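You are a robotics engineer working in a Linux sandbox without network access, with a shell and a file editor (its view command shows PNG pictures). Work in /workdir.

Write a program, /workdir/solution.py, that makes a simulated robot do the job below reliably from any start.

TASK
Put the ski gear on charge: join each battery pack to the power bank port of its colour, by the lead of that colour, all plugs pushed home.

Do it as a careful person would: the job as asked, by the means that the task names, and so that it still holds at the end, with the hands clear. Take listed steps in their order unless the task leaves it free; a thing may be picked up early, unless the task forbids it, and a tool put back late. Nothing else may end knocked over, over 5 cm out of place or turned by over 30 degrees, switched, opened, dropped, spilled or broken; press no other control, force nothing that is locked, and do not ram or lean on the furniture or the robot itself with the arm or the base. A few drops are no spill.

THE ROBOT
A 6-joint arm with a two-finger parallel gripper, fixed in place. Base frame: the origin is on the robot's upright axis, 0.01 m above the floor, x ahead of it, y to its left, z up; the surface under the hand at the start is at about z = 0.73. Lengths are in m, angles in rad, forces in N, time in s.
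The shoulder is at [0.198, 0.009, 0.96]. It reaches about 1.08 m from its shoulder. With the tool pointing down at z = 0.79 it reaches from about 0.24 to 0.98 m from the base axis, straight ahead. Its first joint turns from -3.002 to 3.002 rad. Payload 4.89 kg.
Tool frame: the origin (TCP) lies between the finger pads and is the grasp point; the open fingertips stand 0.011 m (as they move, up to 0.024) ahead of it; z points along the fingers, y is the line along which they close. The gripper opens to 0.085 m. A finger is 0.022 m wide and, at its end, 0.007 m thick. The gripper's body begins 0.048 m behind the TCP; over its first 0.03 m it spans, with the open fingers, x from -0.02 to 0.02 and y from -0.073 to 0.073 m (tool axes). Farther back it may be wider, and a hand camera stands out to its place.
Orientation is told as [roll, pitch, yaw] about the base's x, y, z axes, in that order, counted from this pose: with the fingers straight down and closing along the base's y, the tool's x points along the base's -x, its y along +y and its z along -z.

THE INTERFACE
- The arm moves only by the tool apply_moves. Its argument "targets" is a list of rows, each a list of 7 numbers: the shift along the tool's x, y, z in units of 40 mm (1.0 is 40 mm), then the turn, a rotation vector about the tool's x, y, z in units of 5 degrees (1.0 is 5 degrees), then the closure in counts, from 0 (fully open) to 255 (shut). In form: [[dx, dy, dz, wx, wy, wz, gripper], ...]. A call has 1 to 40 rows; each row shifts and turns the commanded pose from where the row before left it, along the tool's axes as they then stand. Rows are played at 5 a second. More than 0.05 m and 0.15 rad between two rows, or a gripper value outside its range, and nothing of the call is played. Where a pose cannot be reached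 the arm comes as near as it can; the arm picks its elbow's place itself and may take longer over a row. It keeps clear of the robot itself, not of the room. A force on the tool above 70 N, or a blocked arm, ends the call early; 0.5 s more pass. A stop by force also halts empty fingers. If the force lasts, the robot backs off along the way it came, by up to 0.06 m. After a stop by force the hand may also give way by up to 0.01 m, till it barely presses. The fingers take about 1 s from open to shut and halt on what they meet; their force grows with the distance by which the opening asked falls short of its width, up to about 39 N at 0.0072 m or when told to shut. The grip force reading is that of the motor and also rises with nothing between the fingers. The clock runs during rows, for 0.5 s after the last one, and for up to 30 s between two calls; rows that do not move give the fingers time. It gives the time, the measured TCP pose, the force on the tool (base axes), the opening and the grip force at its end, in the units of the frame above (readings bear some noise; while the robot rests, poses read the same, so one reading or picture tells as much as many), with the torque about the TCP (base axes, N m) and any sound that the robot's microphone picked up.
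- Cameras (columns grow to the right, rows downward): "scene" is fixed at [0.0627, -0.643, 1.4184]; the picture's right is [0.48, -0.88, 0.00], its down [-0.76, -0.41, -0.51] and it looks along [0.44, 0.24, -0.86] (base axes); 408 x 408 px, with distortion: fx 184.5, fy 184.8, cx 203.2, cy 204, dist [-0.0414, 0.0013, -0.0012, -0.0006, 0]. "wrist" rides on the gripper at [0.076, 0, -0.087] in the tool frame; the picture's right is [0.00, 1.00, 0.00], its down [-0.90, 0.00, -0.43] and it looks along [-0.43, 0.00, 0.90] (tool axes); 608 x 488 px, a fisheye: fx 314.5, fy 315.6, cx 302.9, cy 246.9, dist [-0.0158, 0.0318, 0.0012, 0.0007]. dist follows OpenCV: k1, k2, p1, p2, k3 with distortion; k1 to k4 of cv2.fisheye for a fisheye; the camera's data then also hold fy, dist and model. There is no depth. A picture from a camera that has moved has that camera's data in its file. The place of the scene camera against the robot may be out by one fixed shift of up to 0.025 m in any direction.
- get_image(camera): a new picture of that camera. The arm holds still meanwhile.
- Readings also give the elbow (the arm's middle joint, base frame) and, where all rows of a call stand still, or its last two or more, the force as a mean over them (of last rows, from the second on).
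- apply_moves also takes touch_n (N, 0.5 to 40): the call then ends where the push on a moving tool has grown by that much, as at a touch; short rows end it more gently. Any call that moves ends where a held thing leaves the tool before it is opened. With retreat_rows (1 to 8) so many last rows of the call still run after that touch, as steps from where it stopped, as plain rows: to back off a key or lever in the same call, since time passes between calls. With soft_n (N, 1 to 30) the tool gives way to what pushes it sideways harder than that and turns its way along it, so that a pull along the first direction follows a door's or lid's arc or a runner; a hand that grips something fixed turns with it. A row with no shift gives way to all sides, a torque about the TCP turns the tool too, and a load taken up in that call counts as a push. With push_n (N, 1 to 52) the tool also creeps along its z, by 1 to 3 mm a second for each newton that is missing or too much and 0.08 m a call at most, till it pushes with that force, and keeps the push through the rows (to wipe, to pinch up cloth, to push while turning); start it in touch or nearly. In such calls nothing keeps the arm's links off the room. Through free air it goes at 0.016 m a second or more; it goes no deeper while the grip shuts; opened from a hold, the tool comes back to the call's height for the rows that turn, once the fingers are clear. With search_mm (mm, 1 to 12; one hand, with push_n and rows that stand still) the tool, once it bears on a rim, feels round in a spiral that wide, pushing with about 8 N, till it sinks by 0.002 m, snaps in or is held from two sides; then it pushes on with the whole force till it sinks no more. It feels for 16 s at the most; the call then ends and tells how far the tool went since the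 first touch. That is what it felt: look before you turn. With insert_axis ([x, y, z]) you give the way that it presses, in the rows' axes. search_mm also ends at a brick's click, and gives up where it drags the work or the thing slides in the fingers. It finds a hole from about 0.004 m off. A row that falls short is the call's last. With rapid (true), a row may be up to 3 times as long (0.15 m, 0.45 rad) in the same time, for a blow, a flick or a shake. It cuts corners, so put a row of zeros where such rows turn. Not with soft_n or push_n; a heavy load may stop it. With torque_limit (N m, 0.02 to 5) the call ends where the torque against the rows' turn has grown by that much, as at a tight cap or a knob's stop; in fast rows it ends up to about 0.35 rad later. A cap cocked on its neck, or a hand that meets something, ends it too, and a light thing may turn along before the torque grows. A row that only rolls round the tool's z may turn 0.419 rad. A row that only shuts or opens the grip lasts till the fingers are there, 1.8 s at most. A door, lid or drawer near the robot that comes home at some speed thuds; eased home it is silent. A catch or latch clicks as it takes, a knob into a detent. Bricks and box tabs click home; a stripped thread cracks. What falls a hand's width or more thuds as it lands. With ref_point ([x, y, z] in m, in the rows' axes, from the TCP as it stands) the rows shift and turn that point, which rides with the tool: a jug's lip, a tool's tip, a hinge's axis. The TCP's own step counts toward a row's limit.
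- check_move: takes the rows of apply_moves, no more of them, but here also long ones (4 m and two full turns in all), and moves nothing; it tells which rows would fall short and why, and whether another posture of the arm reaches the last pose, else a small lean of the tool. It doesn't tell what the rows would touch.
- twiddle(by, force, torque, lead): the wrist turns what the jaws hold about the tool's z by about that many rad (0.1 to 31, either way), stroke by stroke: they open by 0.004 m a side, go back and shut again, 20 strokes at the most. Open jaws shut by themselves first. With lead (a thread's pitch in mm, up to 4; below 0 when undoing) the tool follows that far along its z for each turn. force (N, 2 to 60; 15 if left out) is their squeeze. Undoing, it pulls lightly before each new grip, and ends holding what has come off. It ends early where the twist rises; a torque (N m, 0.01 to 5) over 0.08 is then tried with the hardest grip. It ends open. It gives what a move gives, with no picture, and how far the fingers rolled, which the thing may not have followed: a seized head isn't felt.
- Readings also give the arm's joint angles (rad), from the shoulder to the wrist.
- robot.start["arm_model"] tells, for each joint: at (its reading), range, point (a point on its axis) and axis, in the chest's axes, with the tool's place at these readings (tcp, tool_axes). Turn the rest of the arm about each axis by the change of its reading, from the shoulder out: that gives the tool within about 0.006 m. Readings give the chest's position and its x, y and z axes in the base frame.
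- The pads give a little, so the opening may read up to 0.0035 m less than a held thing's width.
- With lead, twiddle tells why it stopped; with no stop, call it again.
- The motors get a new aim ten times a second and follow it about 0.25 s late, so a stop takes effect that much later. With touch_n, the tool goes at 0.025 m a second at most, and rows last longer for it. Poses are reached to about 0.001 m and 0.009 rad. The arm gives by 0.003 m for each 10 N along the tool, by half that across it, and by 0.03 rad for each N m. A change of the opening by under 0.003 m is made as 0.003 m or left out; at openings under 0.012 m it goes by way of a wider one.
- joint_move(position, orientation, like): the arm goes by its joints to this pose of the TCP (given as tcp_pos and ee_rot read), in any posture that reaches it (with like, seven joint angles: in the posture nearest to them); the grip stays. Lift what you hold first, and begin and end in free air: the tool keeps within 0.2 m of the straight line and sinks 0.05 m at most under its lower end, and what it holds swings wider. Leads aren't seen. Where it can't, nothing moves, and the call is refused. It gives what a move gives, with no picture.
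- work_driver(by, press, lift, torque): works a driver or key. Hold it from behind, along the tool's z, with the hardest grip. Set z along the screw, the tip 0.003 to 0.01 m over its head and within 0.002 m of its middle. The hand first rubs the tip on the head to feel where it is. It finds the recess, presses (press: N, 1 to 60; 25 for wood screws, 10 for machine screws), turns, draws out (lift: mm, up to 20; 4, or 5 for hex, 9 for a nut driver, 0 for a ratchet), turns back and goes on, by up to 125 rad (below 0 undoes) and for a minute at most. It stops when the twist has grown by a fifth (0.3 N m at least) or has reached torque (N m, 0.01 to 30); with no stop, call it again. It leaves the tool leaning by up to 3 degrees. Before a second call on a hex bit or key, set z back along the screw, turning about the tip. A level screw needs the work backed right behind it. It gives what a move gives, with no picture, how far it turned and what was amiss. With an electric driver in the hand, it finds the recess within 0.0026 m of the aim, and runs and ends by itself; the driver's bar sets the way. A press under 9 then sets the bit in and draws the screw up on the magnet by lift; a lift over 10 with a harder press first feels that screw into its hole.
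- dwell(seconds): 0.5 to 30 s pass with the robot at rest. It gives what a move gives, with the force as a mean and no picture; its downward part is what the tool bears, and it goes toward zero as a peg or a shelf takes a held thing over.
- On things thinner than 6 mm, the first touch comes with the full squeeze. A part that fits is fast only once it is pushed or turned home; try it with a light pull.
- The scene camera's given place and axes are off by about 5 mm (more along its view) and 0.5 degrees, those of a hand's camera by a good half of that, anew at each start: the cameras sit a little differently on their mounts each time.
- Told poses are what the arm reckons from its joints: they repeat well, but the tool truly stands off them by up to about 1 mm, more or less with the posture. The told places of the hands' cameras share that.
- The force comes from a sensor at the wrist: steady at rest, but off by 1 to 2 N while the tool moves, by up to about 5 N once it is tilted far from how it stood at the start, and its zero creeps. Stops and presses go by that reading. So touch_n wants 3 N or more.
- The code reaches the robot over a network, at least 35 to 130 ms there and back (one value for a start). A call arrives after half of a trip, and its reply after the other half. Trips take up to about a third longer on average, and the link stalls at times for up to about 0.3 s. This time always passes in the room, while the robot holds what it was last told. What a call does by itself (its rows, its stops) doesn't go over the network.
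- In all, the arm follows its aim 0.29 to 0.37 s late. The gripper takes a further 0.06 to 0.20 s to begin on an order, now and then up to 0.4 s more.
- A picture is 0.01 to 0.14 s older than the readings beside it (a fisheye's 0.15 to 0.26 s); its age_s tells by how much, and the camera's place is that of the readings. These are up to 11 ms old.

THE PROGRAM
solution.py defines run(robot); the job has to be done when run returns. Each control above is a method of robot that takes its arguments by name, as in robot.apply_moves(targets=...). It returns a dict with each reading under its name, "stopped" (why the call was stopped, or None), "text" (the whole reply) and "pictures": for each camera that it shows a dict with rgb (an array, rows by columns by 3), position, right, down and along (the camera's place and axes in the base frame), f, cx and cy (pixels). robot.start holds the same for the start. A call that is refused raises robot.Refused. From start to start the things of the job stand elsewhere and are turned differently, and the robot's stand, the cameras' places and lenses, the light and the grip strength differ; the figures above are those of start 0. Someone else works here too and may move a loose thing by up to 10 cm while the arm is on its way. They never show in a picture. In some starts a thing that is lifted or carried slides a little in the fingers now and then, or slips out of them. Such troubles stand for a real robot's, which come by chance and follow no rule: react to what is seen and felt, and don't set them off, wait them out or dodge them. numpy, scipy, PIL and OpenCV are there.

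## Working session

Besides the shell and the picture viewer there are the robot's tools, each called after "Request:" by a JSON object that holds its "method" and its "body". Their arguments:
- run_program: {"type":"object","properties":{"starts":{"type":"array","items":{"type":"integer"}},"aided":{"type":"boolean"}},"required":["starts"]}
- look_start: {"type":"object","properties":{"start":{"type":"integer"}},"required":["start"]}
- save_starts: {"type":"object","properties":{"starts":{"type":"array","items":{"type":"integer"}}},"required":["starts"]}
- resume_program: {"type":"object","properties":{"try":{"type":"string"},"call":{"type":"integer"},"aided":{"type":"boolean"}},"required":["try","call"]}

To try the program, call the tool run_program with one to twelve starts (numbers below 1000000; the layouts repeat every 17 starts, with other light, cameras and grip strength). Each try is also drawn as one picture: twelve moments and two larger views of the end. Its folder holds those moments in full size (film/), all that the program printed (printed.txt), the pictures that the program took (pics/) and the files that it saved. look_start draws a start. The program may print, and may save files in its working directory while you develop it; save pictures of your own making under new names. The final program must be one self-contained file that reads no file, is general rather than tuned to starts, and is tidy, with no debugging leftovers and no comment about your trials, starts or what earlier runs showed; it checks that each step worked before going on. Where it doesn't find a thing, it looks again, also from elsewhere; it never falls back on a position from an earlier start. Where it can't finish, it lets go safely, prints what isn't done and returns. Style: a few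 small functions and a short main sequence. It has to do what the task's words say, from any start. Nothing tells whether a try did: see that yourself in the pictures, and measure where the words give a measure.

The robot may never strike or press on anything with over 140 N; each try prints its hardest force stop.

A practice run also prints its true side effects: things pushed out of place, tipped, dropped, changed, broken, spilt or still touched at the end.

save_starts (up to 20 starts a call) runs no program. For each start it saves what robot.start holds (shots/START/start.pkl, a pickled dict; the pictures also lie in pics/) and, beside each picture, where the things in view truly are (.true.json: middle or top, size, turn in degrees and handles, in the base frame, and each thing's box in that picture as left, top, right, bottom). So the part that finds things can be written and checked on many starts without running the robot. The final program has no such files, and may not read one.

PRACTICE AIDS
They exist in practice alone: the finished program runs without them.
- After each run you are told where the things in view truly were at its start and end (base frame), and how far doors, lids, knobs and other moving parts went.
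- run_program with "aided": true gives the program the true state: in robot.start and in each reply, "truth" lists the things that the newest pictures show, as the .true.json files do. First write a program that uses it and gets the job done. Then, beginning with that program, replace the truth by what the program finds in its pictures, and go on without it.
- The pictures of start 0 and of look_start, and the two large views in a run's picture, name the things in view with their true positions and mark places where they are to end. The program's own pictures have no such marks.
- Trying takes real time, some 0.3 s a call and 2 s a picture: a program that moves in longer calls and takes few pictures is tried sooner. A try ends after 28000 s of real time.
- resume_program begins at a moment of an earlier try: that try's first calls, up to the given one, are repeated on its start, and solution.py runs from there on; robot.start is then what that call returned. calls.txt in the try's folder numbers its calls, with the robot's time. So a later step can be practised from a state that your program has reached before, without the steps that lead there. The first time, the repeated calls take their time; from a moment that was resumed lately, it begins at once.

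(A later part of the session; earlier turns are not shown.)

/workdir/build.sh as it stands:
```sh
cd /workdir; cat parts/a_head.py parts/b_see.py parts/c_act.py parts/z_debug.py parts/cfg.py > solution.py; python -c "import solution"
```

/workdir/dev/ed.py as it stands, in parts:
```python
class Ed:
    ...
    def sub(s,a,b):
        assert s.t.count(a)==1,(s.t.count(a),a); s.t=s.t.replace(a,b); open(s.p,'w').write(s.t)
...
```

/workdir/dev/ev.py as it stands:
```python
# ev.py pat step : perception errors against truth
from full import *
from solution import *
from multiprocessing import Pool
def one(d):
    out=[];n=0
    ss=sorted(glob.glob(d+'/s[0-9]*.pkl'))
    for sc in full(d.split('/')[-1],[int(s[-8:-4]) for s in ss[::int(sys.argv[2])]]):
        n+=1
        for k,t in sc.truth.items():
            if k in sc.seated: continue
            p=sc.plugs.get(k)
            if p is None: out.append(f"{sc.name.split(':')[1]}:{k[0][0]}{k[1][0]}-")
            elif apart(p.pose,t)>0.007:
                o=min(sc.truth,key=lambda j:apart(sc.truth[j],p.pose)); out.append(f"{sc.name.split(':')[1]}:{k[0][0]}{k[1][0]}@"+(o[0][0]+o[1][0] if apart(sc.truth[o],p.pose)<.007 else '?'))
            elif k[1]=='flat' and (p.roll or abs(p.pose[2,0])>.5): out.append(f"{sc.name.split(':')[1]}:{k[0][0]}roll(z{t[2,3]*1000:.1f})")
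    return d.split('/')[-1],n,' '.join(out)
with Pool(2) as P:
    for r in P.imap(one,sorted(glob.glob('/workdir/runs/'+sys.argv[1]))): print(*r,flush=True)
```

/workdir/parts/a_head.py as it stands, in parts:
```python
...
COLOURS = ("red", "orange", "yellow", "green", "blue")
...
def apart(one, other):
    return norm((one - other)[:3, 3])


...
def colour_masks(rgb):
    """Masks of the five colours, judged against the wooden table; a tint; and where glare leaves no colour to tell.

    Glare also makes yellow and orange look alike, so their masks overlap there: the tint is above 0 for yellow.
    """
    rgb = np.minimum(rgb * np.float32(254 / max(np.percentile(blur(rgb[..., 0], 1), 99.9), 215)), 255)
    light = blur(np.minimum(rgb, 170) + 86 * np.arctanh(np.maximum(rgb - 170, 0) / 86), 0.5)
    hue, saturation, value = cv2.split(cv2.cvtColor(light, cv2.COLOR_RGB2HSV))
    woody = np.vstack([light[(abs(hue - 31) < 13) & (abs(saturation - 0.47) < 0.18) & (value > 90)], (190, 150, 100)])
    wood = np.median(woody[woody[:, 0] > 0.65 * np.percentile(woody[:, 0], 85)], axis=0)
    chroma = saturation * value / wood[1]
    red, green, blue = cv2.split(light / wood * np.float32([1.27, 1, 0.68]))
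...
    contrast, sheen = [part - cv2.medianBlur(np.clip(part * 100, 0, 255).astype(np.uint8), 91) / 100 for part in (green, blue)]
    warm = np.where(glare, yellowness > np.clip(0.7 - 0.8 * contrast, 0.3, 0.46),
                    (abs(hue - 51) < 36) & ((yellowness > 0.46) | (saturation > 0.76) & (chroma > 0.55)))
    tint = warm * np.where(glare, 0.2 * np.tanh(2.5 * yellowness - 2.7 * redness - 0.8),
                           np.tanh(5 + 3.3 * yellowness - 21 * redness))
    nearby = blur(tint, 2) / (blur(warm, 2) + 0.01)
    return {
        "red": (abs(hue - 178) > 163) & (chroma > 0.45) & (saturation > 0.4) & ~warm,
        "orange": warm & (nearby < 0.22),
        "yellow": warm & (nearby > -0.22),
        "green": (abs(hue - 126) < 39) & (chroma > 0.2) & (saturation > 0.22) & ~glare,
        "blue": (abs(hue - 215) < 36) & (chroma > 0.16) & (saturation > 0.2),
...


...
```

View /workdir/dev/a.png

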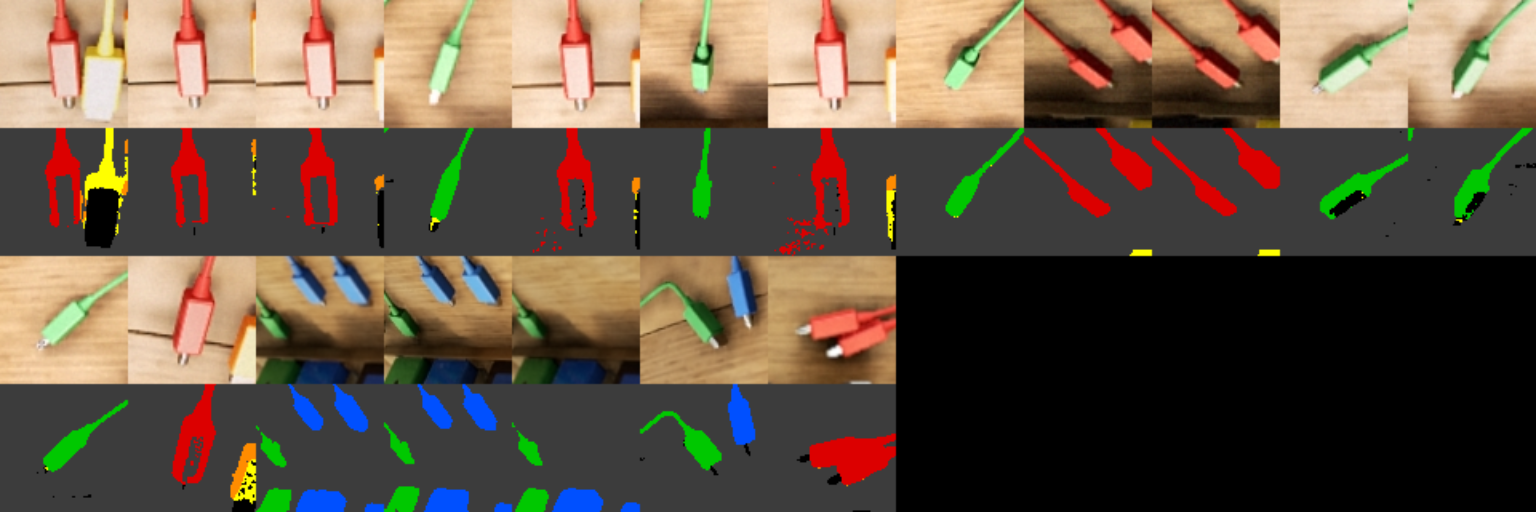

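```bash
cd /workdir/dev && cat > e.py <<'E'
from ed import *
a=Ed('parts/a_head.py')
a.sub('''    }, tint, (rgb.min(2) > 225) | (sheen > 0.15) & (contrast > 0.15) & (green > 1.2)''','    }, tint, washed_out')
a.sub('''    return {
        "red"''','''    washed_out = (rgb.min(2) > 225) | (sheen > 0.15) & (contrast > 0.15) & (green > 1.2) | glare & (hue < 18)
    return {
        "red"''')
p=Ed('dev/ev.py')
p.sub("    out=[];n=0","    out=[];n=0;M={c:[0] for c in COLOURS};T={'yellow':[9],'orange':[9]}")
p.sub("            if p is None: out","            if p is not None and apart(p.pose,t)<.007:\n                M[k[0]].append(p.misfit)\n                if k[0] in T: T[k[0]].append(p.tint*(1 if k[0]=='yellow' else -1))\n            if p is None: out")
p.sub("        n+=1\n","        n+=1\n        if len(sc.views)>7 and len(sc.leads)<5: out.append(sc.name.split(':')[1]+':nolead'+''.join(c[0] for c in COLOURS if c not in sc.leads))\n")
p.sub("return d.split('/')[-1],n,","return d.split('/')[-1],n,[int(100*max(m)) for m in M.values()],[int(100*min(m)) for m in T.values()],")
E
python e.py; cd ..; sh build.sh; cd dev; export OMP_NUM_THREADS=1; time timeout 570 python ev.py '026*' 2
```

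```text
026_start34 9 [15, 10, 8, 12, 9] [31, 21] 
026_start35 21 [4, 8, 6, 6, 8] [30, 23] 124:noleadr 124:rf- 124:rr- 190:noleadr 190:rf- 190:rr- 254:noleadr 254:rf- 254:rr- 318:noleadr 318:rf- 318:rr- 358:rf- 358:rr- 449:rf- 449:rr- 539:rf- 539:rr- 628:rf- 628:rr- 658:rf- 658:rr- 688:rf- 688:rr- 718:rf- 718:rr- 748:rf- 748:rr- 778:rf- 778:rr- 808:rf- 808:rr- 898:rf- 898:rr- 928:rf- 928:rr- 958:rf- 958:rr- 988:rf- 988:rr- 1018:rf- 1018:rr- 1048:rf- 1048:rr-
026_start36 11 [12, 15, 10, 13, 13] [25, 20] 44:noleadg 123:noleadg
026_start38 14 [8, 9, 10, 10, 8] [36, 27] 866:rf-
026_start39 23 [11, 20, 10, 19, 13] [8, 11] 44:of@yf 44:or@of 200:of@yf 200:or@yr 264:of@yf 264:or@of 264:gf@gr 264:gr@gf 340:of@yf 340:or@yr 417:of@yf 417:or@yr 658:or@yr 692:or@yr
026_start40 9 [10, 10, 10, 12, 9] [27, 13] 200:noleadg
026_start41 9 [6, 16, 7, 14, 12] [25, 27] 44:noleadg 123:noleadg 201:noleadg
026_start42 10 [7, 18, 13, 12, 11] [31, 23] 44:noleadg 123:noleadg 199:noleadg
026_start44 26 [14, 30, 8, 15, 19] [20, 23] 48:noleadgb 112:noleadgb 176:noleadgb 176:bf@br 176:br@bf 242:noleadg 242:or@yr 306:noleadg 306:of@yf 376:noleadg 439:noleadg 517:noleadg 581:noleadg
026_start45 17 [10, 13, 8, 8, 10] [38, 20] 
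026_start48 1 [5, 11, 8, 9, 9] [29, 1] 44:noleadg
026_start50 10 [6, 10, 7, 10, 7] [26, 21] 
real	7m35.351s
user	14m1.331s
sys	0m5.778s
```

```bash
cd /workdir; cat parts/a_head.py
```

```text
"""Join each battery pack to the power bank port of its colour.

After the rack has been surveyed, all poses are in the rack's frame: x along the rack, y into
the sockets, z up from the table. A plug's own frame is at the middle of its body, y toward its tip.
"""
import itertools
from collections import Counter
from dataclasses import dataclass, replace

import cv2
import numpy as np
from numpy.linalg import inv, norm
from scipy import ndimage
from scipy.optimize import least_squares
from scipy.spatial import cKDTree
from scipy.spatial.transform import Rotation

COLOURS = ("red", "orange", "yellow", "green", "blue")
BODY = {"flat": (0.017, 0.03, 0.011), "round": (0.013, 0.03, 0.012)}
TIP = 0.025
HOME = -0.016
TABLE_GUESS = 0.74
EDGE = -0.27
SOCKET_HEIGHT = 0.045
PORT_PITCH = 0.034
FINGERTIP = 0.024
ALONG, INWARD, UP = np.eye(3)


class Failed(Exception):
    """A step did not work out."""


# ---- Poses and moves

def frame(position=(0, 0, 0), **angles):
    """A 4 x 4 pose; the angles (x=, y=, z=) turn about the fixed axes in the order given."""
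    pose = np.eye(4)
    pose[:3, 3] = position
    if angles:
        pose[:3, :3] = Rotation.from_euler("".join(angles), list(angles.values())).as_matrix().reshape(3, 3)
    return pose


def nudge(change):
    """The pose given by a shift and a rotation vector."""
    pose = frame(change[:3])
    pose[:3, :3] = Rotation.from_rotvec(change[3:6]).as_matrix()
    return pose


def carry(pose, points):
    return np.asarray(points) @ pose[:3, :3].T + pose[:3, 3]


def apart(one, other):
    return norm((one - other)[:3, 3])


def heading_of(direction):
    return np.arctan2(-direction[0], direction[1])


def hand_pose(position, heading, lean):
    """Fingers down and leaning along the heading, the camera behind them."""
    return frame(position, x=lean, z=heading) @ frame(x=np.pi, z=-np.pi / 2)


class Arm:
    """Straight moves of the hand, and pictures from it, in the frame self.origin."""

    def __init__(self, robot):
        self.robot = robot
        self.reading = robot.start
        self.closure = 0.0
        self.sounds = ""
        self.origin = self.mount = np.eye(4)
        self.told_camera = inv(self.pose) @ self.look().pose

    @property
    def pose(self):
        roll, pitch, yaw = self.reading["ee_rot"]
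        return inv(self.origin) @ frame(self.reading["tcp_pos"], x=roll, y=pitch, z=yaw) @ frame(y=np.pi)

    @property
    def force(self):
        return self.reading["contact_force"] @ self.origin[:3, :3]

    @property
    def holding(self):
        return self.reading["gripper_width"] > 0.0006

    def rows(self, goals, step, angle=0.13):
        rows, here = [], self.pose
        for goal in goals:
            change = inv(here) @ goal
            shift, turn = change[:3, 3], Rotation.from_matrix(change[:3, :3]).as_rotvec()
            count = int(max(norm(shift) / step, norm(turn) / angle)) + 1
            for i in range(count):
                local = Rotation.from_rotvec(-turn * i / count).apply(shift / count)
                rows.append([*(local / 0.04).tolist(), *(np.degrees(turn / count) / 5).tolist(), self.closure])
            here = goal
        return rows

    def still(self, count):
        return [[0, 0, 0, 0, 0, 0, self.closure]] * count

    def play(self, rows, **options):
        """True if all the rows were played."""
        for first in range(0, len(rows), 40):
            self.reading = self.robot.apply_moves(targets=rows[first:first + 40], **options)
            self.sounds += str(self.reading.get("heard") or "")
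            if self.reading["stopped"] or "out of reach" in self.reading["text"]:
                return False
        return True

    def move(self, *goals, step=0.04, **options):
        return self.play(self.rows(goals, step) + self.still(3), **options)

    def shift(self, offset, **options):
        return self.move(frame(offset) @ self.pose, **options)

    def reaches(self, *goals):
        return "every row is in reach" in self.robot.check_move(targets=self.rows(goals, 0.5, 0.5))["text"]

    def open_to(self, width):
        self.closure = float(np.clip(255 * (1 - width / 0.0853), 0, 255))
        self.play(self.still(3))

    def aim(self, target, heading, lean, distance):
        """The hand's pose that has the target in the middle of its picture."""
        pose = hand_pose((0, 0, 0), heading, lean)
        return frame(target - carry(pose @ self.told_camera, (0, 0, distance))) @ pose

    def look(self):
        return View(self.robot.get_image(camera="wrist")["pictures"]["wrist"], self.origin, self.mount)


# ---- Pictures

class View:
    """A picture of the fisheye hand camera."""

    def __init__(self, picture, origin, mount):
        self.rgb = picture["rgb"]
        told = frame(picture["position"])
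        told[:3, :3] = np.transpose([picture["right"], picture["down"], picture["along"]])
        self.pose = inv(origin) @ told @ mount
        self.focal = np.array([picture["f"], picture["fy"]])
        self.centre = np.array([picture["cx"], picture["cy"]])
        self.angles = np.linspace(0, np.pi, 300)
        self.radii = self.angles * np.polyval([*picture["dist"][3::-1], 1], self.angles ** 2)
        self.masks, self.tint, washed_out = colour_masks(self.rgb)
        self.coloured = np.any(list(self.masks.values()), axis=0)
        right, down = (np.indices(self.tint.shape)[::-1] - self.centre[:, None, None]) / self.focal[:, None, None]
        beside_hand = down < 0.11 + 0.7 * np.maximum(abs(right) - 0.26, 0)
        self.unhidden = beside_hand & (np.hypot(right, down) < 0.98) & (self.coloured | ~washed_out)

    def pixels(self, points, mount=np.eye(4)):
        local = carry(inv(self.pose @ mount), points)
        aside = np.hypot(local[..., :1], local[..., 1:2]) + 1e-12
        radius = np.interp(np.arctan2(aside, local[..., 2:]), self.angles, self.radii)
        return self.centre + self.focal * local[..., :2] * (radius / aside)

    def sample(self, image, points):
        """The image's values where the points show; zero outside the picture."""
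        columns, rows = np.clip(self.pixels(points) + 1.5, 0, np.add(image.shape[::-1], 1)).astype(int).T
        return np.pad(image, 1)[rows, columns]

    def shadow(self, points):
        """The mask of the pixels that a convex body covers."""
        hull = cv2.convexHull(self.pixels(points).round().astype(np.int32))
        return cv2.fillConvexPoly(np.zeros(self.tint.shape, np.uint8), hull, 1) > 0

    def on_plane(self, pixels, point, normal):
        offset = (np.asarray(pixels) - self.centre) / self.focal
        radius = norm(offset, axis=-1, keepdims=True) + 1e-12
        angle = np.interp(radius, self.radii, self.angles)
        rays = np.concatenate([offset / radius * np.sin(angle), np.cos(angle)], -1) @ self.pose[:3, :3].T
        eye = self.pose[:3, 3]
        return eye + rays * ((point - eye) @ normal / (rays @ normal))[..., None]


def blur(image, sigma):
    return cv2.GaussianBlur(image.astype(np.float32), (0, 0), sigma)


def colour_masks(rgb):
    """Masks of the five colours, judged against the wooden table; a tint; and where glare leaves no colour to tell.

    Glare also makes yellow and orange look alike, so their masks overlap there: the tint is above 0 for yellow.
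    """
    rgb = np.minimum(rgb * np.float32(254 / max(np.percentile(blur(rgb[..., 0], 1), 99.9), 215)), 255)
    light = blur(np.minimum(rgb, 170) + 86 * np.arctanh(np.maximum(rgb - 170, 0) / 86), 0.5)
    hue, saturation, value = cv2.split(cv2.cvtColor(light, cv2.COLOR_RGB2HSV))
    woody = np.vstack([light[(abs(hue - 31) < 13) & (abs(saturation - 0.47) < 0.18) & (value > 90)], (190, 150, 100)])
    wood = np.median(woody[woody[:, 0] > 0.65 * np.percentile(woody[:, 0], 85)], axis=0)
    chroma = saturation * value / wood[1]
    red, green, blue = cv2.split(light / wood * np.float32([1.27, 1, 0.68]))
    redness, yellowness, glare = red - green, green - blue, rgb[..., 0] > 232
    contrast, sheen = [part - cv2.medianBlur(np.clip(part * 100, 0, 255).astype(np.uint8), 91) / 100 for part in (green, blue)]
    warm = np.where(glare, yellowness > np.clip(0.7 - 0.8 * contrast, 0.3, 0.46),
                    (abs(hue - 51) < 36) & ((yellowness > 0.46) | (saturation > 0.76) & (chroma > 0.55)))
    tint = warm * np.where(glare, 0.2 * np.tanh(2.5 * yellowness - 2.7 * redness - 0.8),
                           np.tanh(5 + 3.3 * yellowness - 21 * redness))
    nearby = blur(tint, 2) / (blur(warm, 2) + 0.01)
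    washed_out = (rgb.min(2) > 225) | (sheen > 0.15) & (contrast > 0.15) & (green > 1.2) | glare & (hue < 18)
    return {
        "red": (abs(hue - 178) > 163) & (chroma > 0.45) & (saturation > 0.4) & ~warm,
        "orange": warm & (nearby < 0.22),
        "yellow": warm & (nearby > -0.22),
        "green": (abs(hue - 126) < 39) & (chroma > 0.2) & (saturation > 0.22) & ~glare,
        "blue": (abs(hue - 215) < 36) & (chroma > 0.16) & (saturation > 0.2),
    }, tint, washed_out


def blobs(mask, least):
    count, labels, stats, centres = cv2.connectedComponentsWithStats(mask.astype(np.uint8))
    return [(labels == i, centres[i]) for i in range(1, count) if stats[i, cv2.CC_STAT_AREA] >= least]


# ---- The rack

def rack_frame(middle, along):
    heading = np.arctan2(along[1], along[0])
    return frame(middle, z=heading if np.cross(along, middle)[2] > 0 else heading + np.pi)


def spot_bank(view):
    """The bank shows as five evenly spaced patches of different colours."""
    found = [(colour, view.on_plane(centre, UP * (TABLE_GUESS + SOCKET_HEIGHT), UP)) for colour in COLOURS
             for _, centre in blobs(ndimage.binary_opening(view.masks[colour], np.ones((2, 2))), 20)]
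    places = np.array([place for _, place in found])
    best, least = None, 0.008
    for first, last in itertools.combinations(places, 2):
        if abs(norm(last - first) / (4 * PORT_PITCH) - 1) < 0.15:
            gaps = norm(np.linspace(first, last, 5)[:, None] - places, axis=2)
            if len({found[i][0] for i in gaps.argmin(1)}) >= 4 and gaps.min(1).max() < least:
                best, least = rack_frame((first + last) / 2, last - first), gaps.min(1).max()
    return best


def find_bank(arm):
    """Look round from high up, beginning on the side where the hand is."""
    x, y, z = arm.pose[:3, 3]
    bearings = sorted((-1.2, -0.6, 0.0, 0.6, 1.2), key=lambda bearing: abs(bearing - np.arctan2(y, x)))
    arm.shift(UP * (1.13 - z))
    for reach, bearing in itertools.product((0.5, 0.62, 0.42), bearings):
        place = np.array([reach * np.cos(bearing), reach * np.sin(bearing), 1.13])
        swing = np.linspace(0, bearing - np.arctan2(arm.pose[1, 3], arm.pose[0, 3]), 5)
        arm.move(*[frame(z=angle) @ arm.pose for angle in swing], hand_pose(place, bearing - np.pi / 2, 0.35))
        rack = spot_bank(arm.look())
        if rack is not None:
            return rack
    raise Failed("the power bank was not found")


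def spot_holes(view, rack):
    """Dark holes in the coloured parts of the rack's face, as (view, pixel, hue round the hole)."""
    value, holes = view.rgb.max(2).astype(float), []
    for hole, centre in blobs(ndimage.binary_fill_holes(view.coloured) & ~view.coloured, 20):
        x, _, z = carry(inv(rack), view.on_plane(centre, rack[:3, 3], rack[:3, 1]))
        if abs(z) > 0.025:
            continue
        ring = np.median(view.rgb[ndimage.binary_dilation(hole, iterations=3) & ~hole], axis=0)
        dark = np.clip(2.2 - 3 * value / ring.max(), 0, 1) * hole
        if (dark > 0.5).sum() < 0.25 * hole.sum():
            continue
        outline = view.on_plane(np.argwhere(dark > 0.5)[:, ::-1], rack[:3, 3], rack[:3, 1])
        width, _, height = np.ptp(carry(inv(rack), outline), axis=0)
        if abs(width - (0.013 if abs(x) < 2.7 * PORT_PITCH else 0.006)) < 0.0035 and height < 0.009:
            hue = cv2.cvtColor(np.float32([[ring]]), cv2.COLOR_RGB2HSV)[0, 0, 0]
            holes.append((view, np.array(ndimage.center_of_mass(dark)[::-1]), (hue + 60) % 360))
    return holes


def group_holes(holes, rack):
    """Sort the sightings by socket, on the line where most of their rays meet."""
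    places = [carry(inv(rack), [view.on_plane(pixel, carry(rack, INWARD * depth), carry(frame(z=turn), rack[:3, 1]))
                                for view, pixel, _ in holes])
              for depth in np.arange(-0.025, 0.026, 0.002) for turn in np.arange(-0.06, 0.061, 0.015)]
    places = max(places, key=lambda points: np.exp(-norm(points - points[:, None], axis=2) / 0.003).sum())
    groups = {tuple(np.flatnonzero(norm(places - place, axis=1) < 0.012)) for place in places}
    return [(places[list(group)].mean(0), [holes[i] for i in group]) for group in groups if len(group) >= 2]


def triangulate(groups, rack):
    """The sockets' places, near one level line, and the error of the camera's mount, fitted together."""
    def misfit(x):
        places = x[6:].reshape(-1, 3)
        errors = [view.pixels(place, nudge(x)) - pixel
                  for place, (_, holes) in zip(carry(rack, places), groups) for view, pixel, _ in holes]
        along, inward, up = places.T
        off_line = np.append(inward - np.polyval(np.polyfit(along, inward, 1), along), up - up.mean())
        return np.concatenate([*errors, off_line / 0.0005, x[:3] / 0.006, x[3:6] / 0.012])

    fit = least_squares(misfit, np.concatenate([np.zeros(6), *[place for place, _ in groups]]), loss="soft_l1", x_scale=0.001)
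    debug("ba", [len(g) for _, g in groups], np.std(fit.fun[:-26]), abs(fit.fun).max(), fit.x[:6] * 1000)
    return carry(rack, fit.x[6:].reshape(-1, 3)), nudge(fit.x)


def survey_rack(arm):
    """Find the ten sockets from several sides, and make the rack's frame the arm's."""
    rack, holes = find_bank(arm), []
    stations = [(0.17, 0, 0.5), (0.14, 0.3, 0.65), (0.06, -0.6, 0.55), (0, 0, 0.2), (-0.12, 0.6, 0.55), (-0.18, 0, 0.55),
                (-0.24, 0.3, 0.65), (-0.26, 0, 0.7), (-0.1, 0, 0.7), (0.1, 0, 0.7), (0.22, -0.3, 0.7)]
    for number, (along, turn, lean) in enumerate(stations):
        arm.move(arm.aim(carry(rack, ALONG * along), heading_of(rack[:3, 1]) + turn, lean, 0.21))
        holes += spot_holes(arm.look(), rack)
        groups = group_holes(holes, rack) if number >= 6 and holes else []
        if len(groups) == 2 * len(COLOURS):
            break
    else:
        raise Failed("not all sockets were found")
    places, arm.mount = triangulate(groups, rack)
    arm.origin = rack_frame(places.mean(0) - UP * SOCKET_HEIGHT, np.linalg.svd(places - places.mean(0))[2][0])
    hues = [np.median([hue for _, _, hue in group]) for _, group in groups]
    ports, packs = np.split(np.argsort(norm(places - rack[:3, 3], axis=1)), 2)
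    return {(colour, kind): carry(inv(arm.origin), places[i]) for kind, members in zip(BODY, (ports, packs))
            for colour, i in zip(COLOURS, sorted(members, key=hues.__getitem__))}
```

```bash
cd /workdir; cat parts/b_see.py
```

```text
# ---- Leads and plugs

@dataclass
class Plug:
    colour: str
    kind: str
    pose: np.ndarray
    roll: float = 0.0
    misfit: float = 0.0
    tint: float = 0.0
    cord: list = None


@dataclass
class Lead:
    """A loose lead. Its pose is on the table between its plugs and points away from its middle."""
    colour: str
    plugs: list
    pose: np.ndarray
    points: np.ndarray
    on_edge: bool


def lattice(low, high, pitch):
    axes = [np.linspace(a, b, int(round((b - a) / pitch)) + 1) for a, b in zip(low, high)]
    return np.stack(np.meshgrid(*axes), axis=-1).reshape(-1, 3)


CORNERS = lattice((-0.5,) * 3, (0.5,) * 3, 1)
RING = np.array([(np.cos(angle), 0, np.sin(angle)) for angle in np.arange(10) * np.pi / 5])
ROUGH = (0.004, 0.004, 0.004, 0.1, 0.05, 0.3)
SLEEVE = np.vstack([RING * 0.0036 - INWARD * 0.015, RING * 0.0023 - INWARD * 0.023])
CORD = np.vstack([RING * 0.003 - INWARD * 0.021, RING * 0.003 - INWARD * 0.04])
ASIDE = 0.035
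FRONT_ROW = [(-0.3, -0.06, 0), (-0.2, -0.06, 0.5), (-0.1, -0.06, -0.2), (0, -0.06, 0.5), (0.1, -0.06, -0.3),
             (0.18, -0.06, 0.35), (0.27, -0.06, -0.2)]
BACK_ROW = [(x, -0.22, -0.3) for x in (0.22, 0.1, -0.02, -0.14, -0.22, -0.3)]


def carve(views):
    """For each colour, the points over the table and off its edge that the views agree in showing in that colour."""
    bare, layers = [view.unhidden & ~ndimage.binary_dilation(view.coloured) for view in views], []
    for height in np.arange(-0.03, 0.073, 0.002):
        points = lattice((-0.44, -0.37, height), (0.4, -0.012 if height > 0.001 else EDGE, height), 0.002)
        for view, mask in zip(views, bare):
            points = points[~view.sample(mask, points)]
        layers.append({colour: points[sum(view.sample(view.masks[colour] & view.unhidden, points) for view in views) >= 3]
                       for colour in COLOURS})
    return {colour: np.vstack([layer[colour] for layer in layers]) for colour in COLOURS}


def beyond_outline(view, points, pixels):
    """How many pixels each pixel lies outside the outline of a convex part."""
    hull = view.pixels(points)
    hull = hull[cv2.convexHull(hull.astype(np.float32), returnPoints=False)[:, 0]]
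    sides = np.roll(hull, -1, axis=0) - hull
    normals = sides[:, ::-1] * (1, -1) / norm(sides, axis=1, keepdims=True)
    return (normals @ pixels.T - (hull * normals).sum(1)[:, None]).max(0)


def beyond_plug(view, kind, pose, pixels):
    body = (CORNERS[:, None] * (BODY[kind] - np.where(np.eye(3), 0.0006, 0.0036))).reshape(-1, 3)
    return np.minimum(beyond_outline(view, carry(pose, body), pixels), beyond_outline(view, carry(pose, SLEEVE), pixels))


def fit_plug(views, guess, spread, rivals=()):
    """Move the plug's outline onto its colour in all views, leaving out the rivals; spread tells how sure the guess is."""
    patches = []
    for view in sorted(views, key=lambda view: apart(view.pose, guess.pose))[:5]:
        near = view.shadow(carry(guess.pose, CORNERS * (0.027, 0.044, 0.02)))
        for part in [carry(guess.pose, CORD)] + [carry(pose, CORNERS * (0.019, 0.035, 0.014)) for pose in rivals]:
            near &= ~view.shadow(part)
        near &= view.unhidden & (view.masks[guess.colour] | ~view.coloured)
        patches.append((view, np.argwhere(near)[:, ::-1], view.masks[guess.colour][near], view.tint[near]))

    def cover(x, softness):
        pose = guess.pose @ nudge(x[:6] * spread) @ nudge((0, 0, 0, 0, guess.roll, 0))
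        beyond = np.concatenate([beyond_plug(view, guess.kind, pose, pixels) for view, pixels, _, _ in patches])
        return 0.5 - 0.5 * np.tanh((beyond - 0.7 - 0.03 * x[6]) / softness)

    seen, tint = [np.concatenate([patch[i] for patch in patches]) for i in (2, 3)]
    x = np.zeros(7)
    for softness in (2, 1):
        x = least_squares(lambda x: np.append(cover(x, softness) - seen, x), x, method="lm", ftol=1e-3, max_nfev=100).x
    inside = cover(x, 1) > 0.5
    misfit = ((inside != seen).sum() + 10) / (inside.sum() + 10)
    return replace(guess, pose=guess.pose @ nudge(x[:6] * spread), misfit=misfit, tint=tint[inside].sum() / (inside.sum() + 1))


def plug_stencil(heading):
    """Seen from above, in cells of 2 mm: a body with a stub of cord behind it, and nothing round them."""
    x, y, _ = carry(frame(z=-heading), lattice((-32, -32, 0), (32, 32, 0), 0.5)).T
    zones = [(abs(x) < 7) & (abs(y) < 15), (abs(x) < 2) & (abs(y + 23) < 8), (abs(abs(x) - 7) < 2.5) & (abs(y + 23) < 5),
             (abs(x) < 10) & (abs(y) < 17), (abs(x) < 13) & (abs(y - 2) < 20)]
    stencil = cv2.resize(np.select(zones, (1, 2.5, -2, 0, -0.6)).reshape(129, 129), (33, 33), interpolation=cv2.INTER_AREA)
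    return stencil / stencil[stencil > 0].sum()


def likely_places(points):
    """Level poses where a lead's points have the shape of a plug, best first."""
    points = points[points[:, 1] + 0.5 * points[:, 2] < -0.015]
    top = np.zeros((250, 500), np.float32)
    top[tuple(np.round(points[:, 1::-1] / 0.002 + 250).astype(int).T)] = 1
    headings = np.arange(36) * np.pi / 18
    scores = np.array([cv2.filter2D(top, -1, plug_stencil(heading)) for heading in headings])
    peaks, poses = (scores == ndimage.maximum_filter(scores, 7, mode="wrap")) & (scores > 0.55), []
    for turn, row, column in np.argwhere(peaks)[np.argsort(-scores[peaks])][:12]:
        place = (np.array([column, row]) - 250) * 0.002
        heights = points[norm(points[:, :2] - place, axis=1) < 0.012, 2]
        poses.append(frame((*place, np.median(heights) - 0.002), z=headings[turn]))
    return poses


def find_plugs(scene, colour):
    """The loose plugs of one colour."""
    kinds = [kind for kind in BODY if (colour, kind) not in scene.seated]
    side = {"yellow": 1, "orange": -1}.get(colour, 0)
    poses = [pose for pose in likely_places(scene.clouds[colour])
             if all(apart(pose, frame(place + INWARD * HOME)) > 0.02 for place in scene.seated.values())]
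    fits, sure = [], []
    for pose in poses:
        if len(sure) < len(kinds) and all(apart(pose, plug.pose) > 0.012 for plug in sure):
            rivals = [other for other in poses if 0.013 < apart(pose, other) < 0.04][:1]
            ways = [fit_plug(scene.views, Plug(colour, kind, pose), ROUGH, rivals) for kind in kinds]
            if "flat" in kinds and min(plug.misfit for plug in ways) > 0.12:
                ways.append(fit_plug(scene.views, Plug(colour, "flat", pose, np.pi / 2), ROUGH, rivals))
            ways = [plug for plug in ways if side * plug.tint > -0.05
                    and plug.misfit < (0.45 if len(follow_cord(scene.clouds[colour], plug.pose, 0.05)) > 5 else 0.2)]
            sure += [plug for plug in ways if plug.misfit < 0.15 and side * plug.tint >= 0.12 * abs(side)][:1]
            fits += ways
    choices = [[plug] for plug in fits] + [[one, other] for one, other in itertools.combinations(fits, 2)
                                           if one.kind != other.kind and apart(one.pose, other.pose) > 0.011]
    return min(choices, key=lambda plugs: sum(plug.misfit + 0.07 * plug.roll - 0.3 * side * plug.tint - 0.5 for plug in plugs), default=[])


def follow_cord(points, pose, length):
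    """Poses along the cord behind a plug, each pointing toward the plug. Short hidden stretches are bridged."""
    tree, step = cKDTree(points), 0.005
    path = [carry(pose, -INWARD * back) for back in (0.013, 0.018, 0.023)]
    seen = len(path)
    while len(path) < min(3 + length / step, seen + 4):
        direction = (path[-1] - path[-3]) / norm(path[-1] - path[-3])
        path.append(path[-1] + step * direction)
        near = tree.query_ball_point(path[-1], 0.005 + 0.001 * (len(path) - seen - 1))
        if near:
            aside, seen = points[near].mean(0) - path[-1], len(path)
            path[-1] = path[-1] + aside - direction * (aside @ direction)
    return [frame(path[i], z=heading_of(path[i - 2] - path[i + 2])) for i in range(2, seen - 2)]


def find_leads(scene):
    """The loose leads whose cords can be followed to their middles."""
    for colour in COLOURS:
        plugs = [plug for plug in scene.plugs.values() if plug.colour == colour]
        bend = np.array([pose[:3, 3] for plug in plugs for pose in plug.cord[18:31]])
        if len(bend) > 8:
            between = (plugs[0].pose + plugs[-1].pose)[:3, 3] * (0.5, 0.5, 0)
            pose = frame(between, z=heading_of(between - bend.mean(0)))
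            parts = [part for plug in plugs for part in (plug.pose @ frame(INWARD * 0.01), plug.pose @ frame(-INWARD * 0.008), *plug.cord)]
            debug("bend", colour, bend[:, 2].max() * 1000, np.ptp(bend @ pose[:3, 0]) * 1000)
            yield Lead(colour, plugs, pose, np.array(parts)[:, :3, 3], bend[:, 2].max() > 0.012 and np.ptp(bend @ pose[:3, 0]) < 0.028)


def trace_plug(scene, colour, kind):
    """A guess at a hidden plug: where the cord from its lead's other end goes out of sight."""
    for (other, _), socket in scene.seated.items():
        if other == colour:
            cord = [pose @ frame(z=np.pi) for pose in follow_cord(scene.clouds[colour], frame(socket + INWARD * HOME), 0.3)]
            if cord:
                return Plug(colour, kind, cord[-1] @ frame(INWARD * 0.023), misfit=1.0, cord=cord[::-1])
    raise Failed("the plug was not found")


class Scene:
    """What lies before the rack, and which sockets hold a plug, from a row of pictures."""

    def __init__(self, arm, sockets, stations, aside=0.0):
        arm.closure, self.views = 200.0, []
        for x, y, lean in stations[::1 if arm.pose[0, 3] < 0 else -1]:
            arm.move(arm.aim(np.array([x + aside, y, 0.03]), 4 * aside, lean, 0.29))
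            self.views.append(arm.look())
        self.clouds = carve(self.views)
        self.seated = {(colour, kind): place for (colour, kind), place in sockets.items()
                       if (norm(self.clouds[colour] - place + INWARD * 0.03, axis=1) < 0.005).sum() > 8}
        self.plugs = {(colour, plug.kind): plug for colour in COLOURS for plug in find_plugs(self, colour)}
        for plug in self.plugs.values():
            plug.cord = follow_cord(self.clouds[plug.colour], plug.pose, 0.17)
        self.leads = {lead.colour: lead for lead in find_leads(self)}
        debug_scene(self)
```

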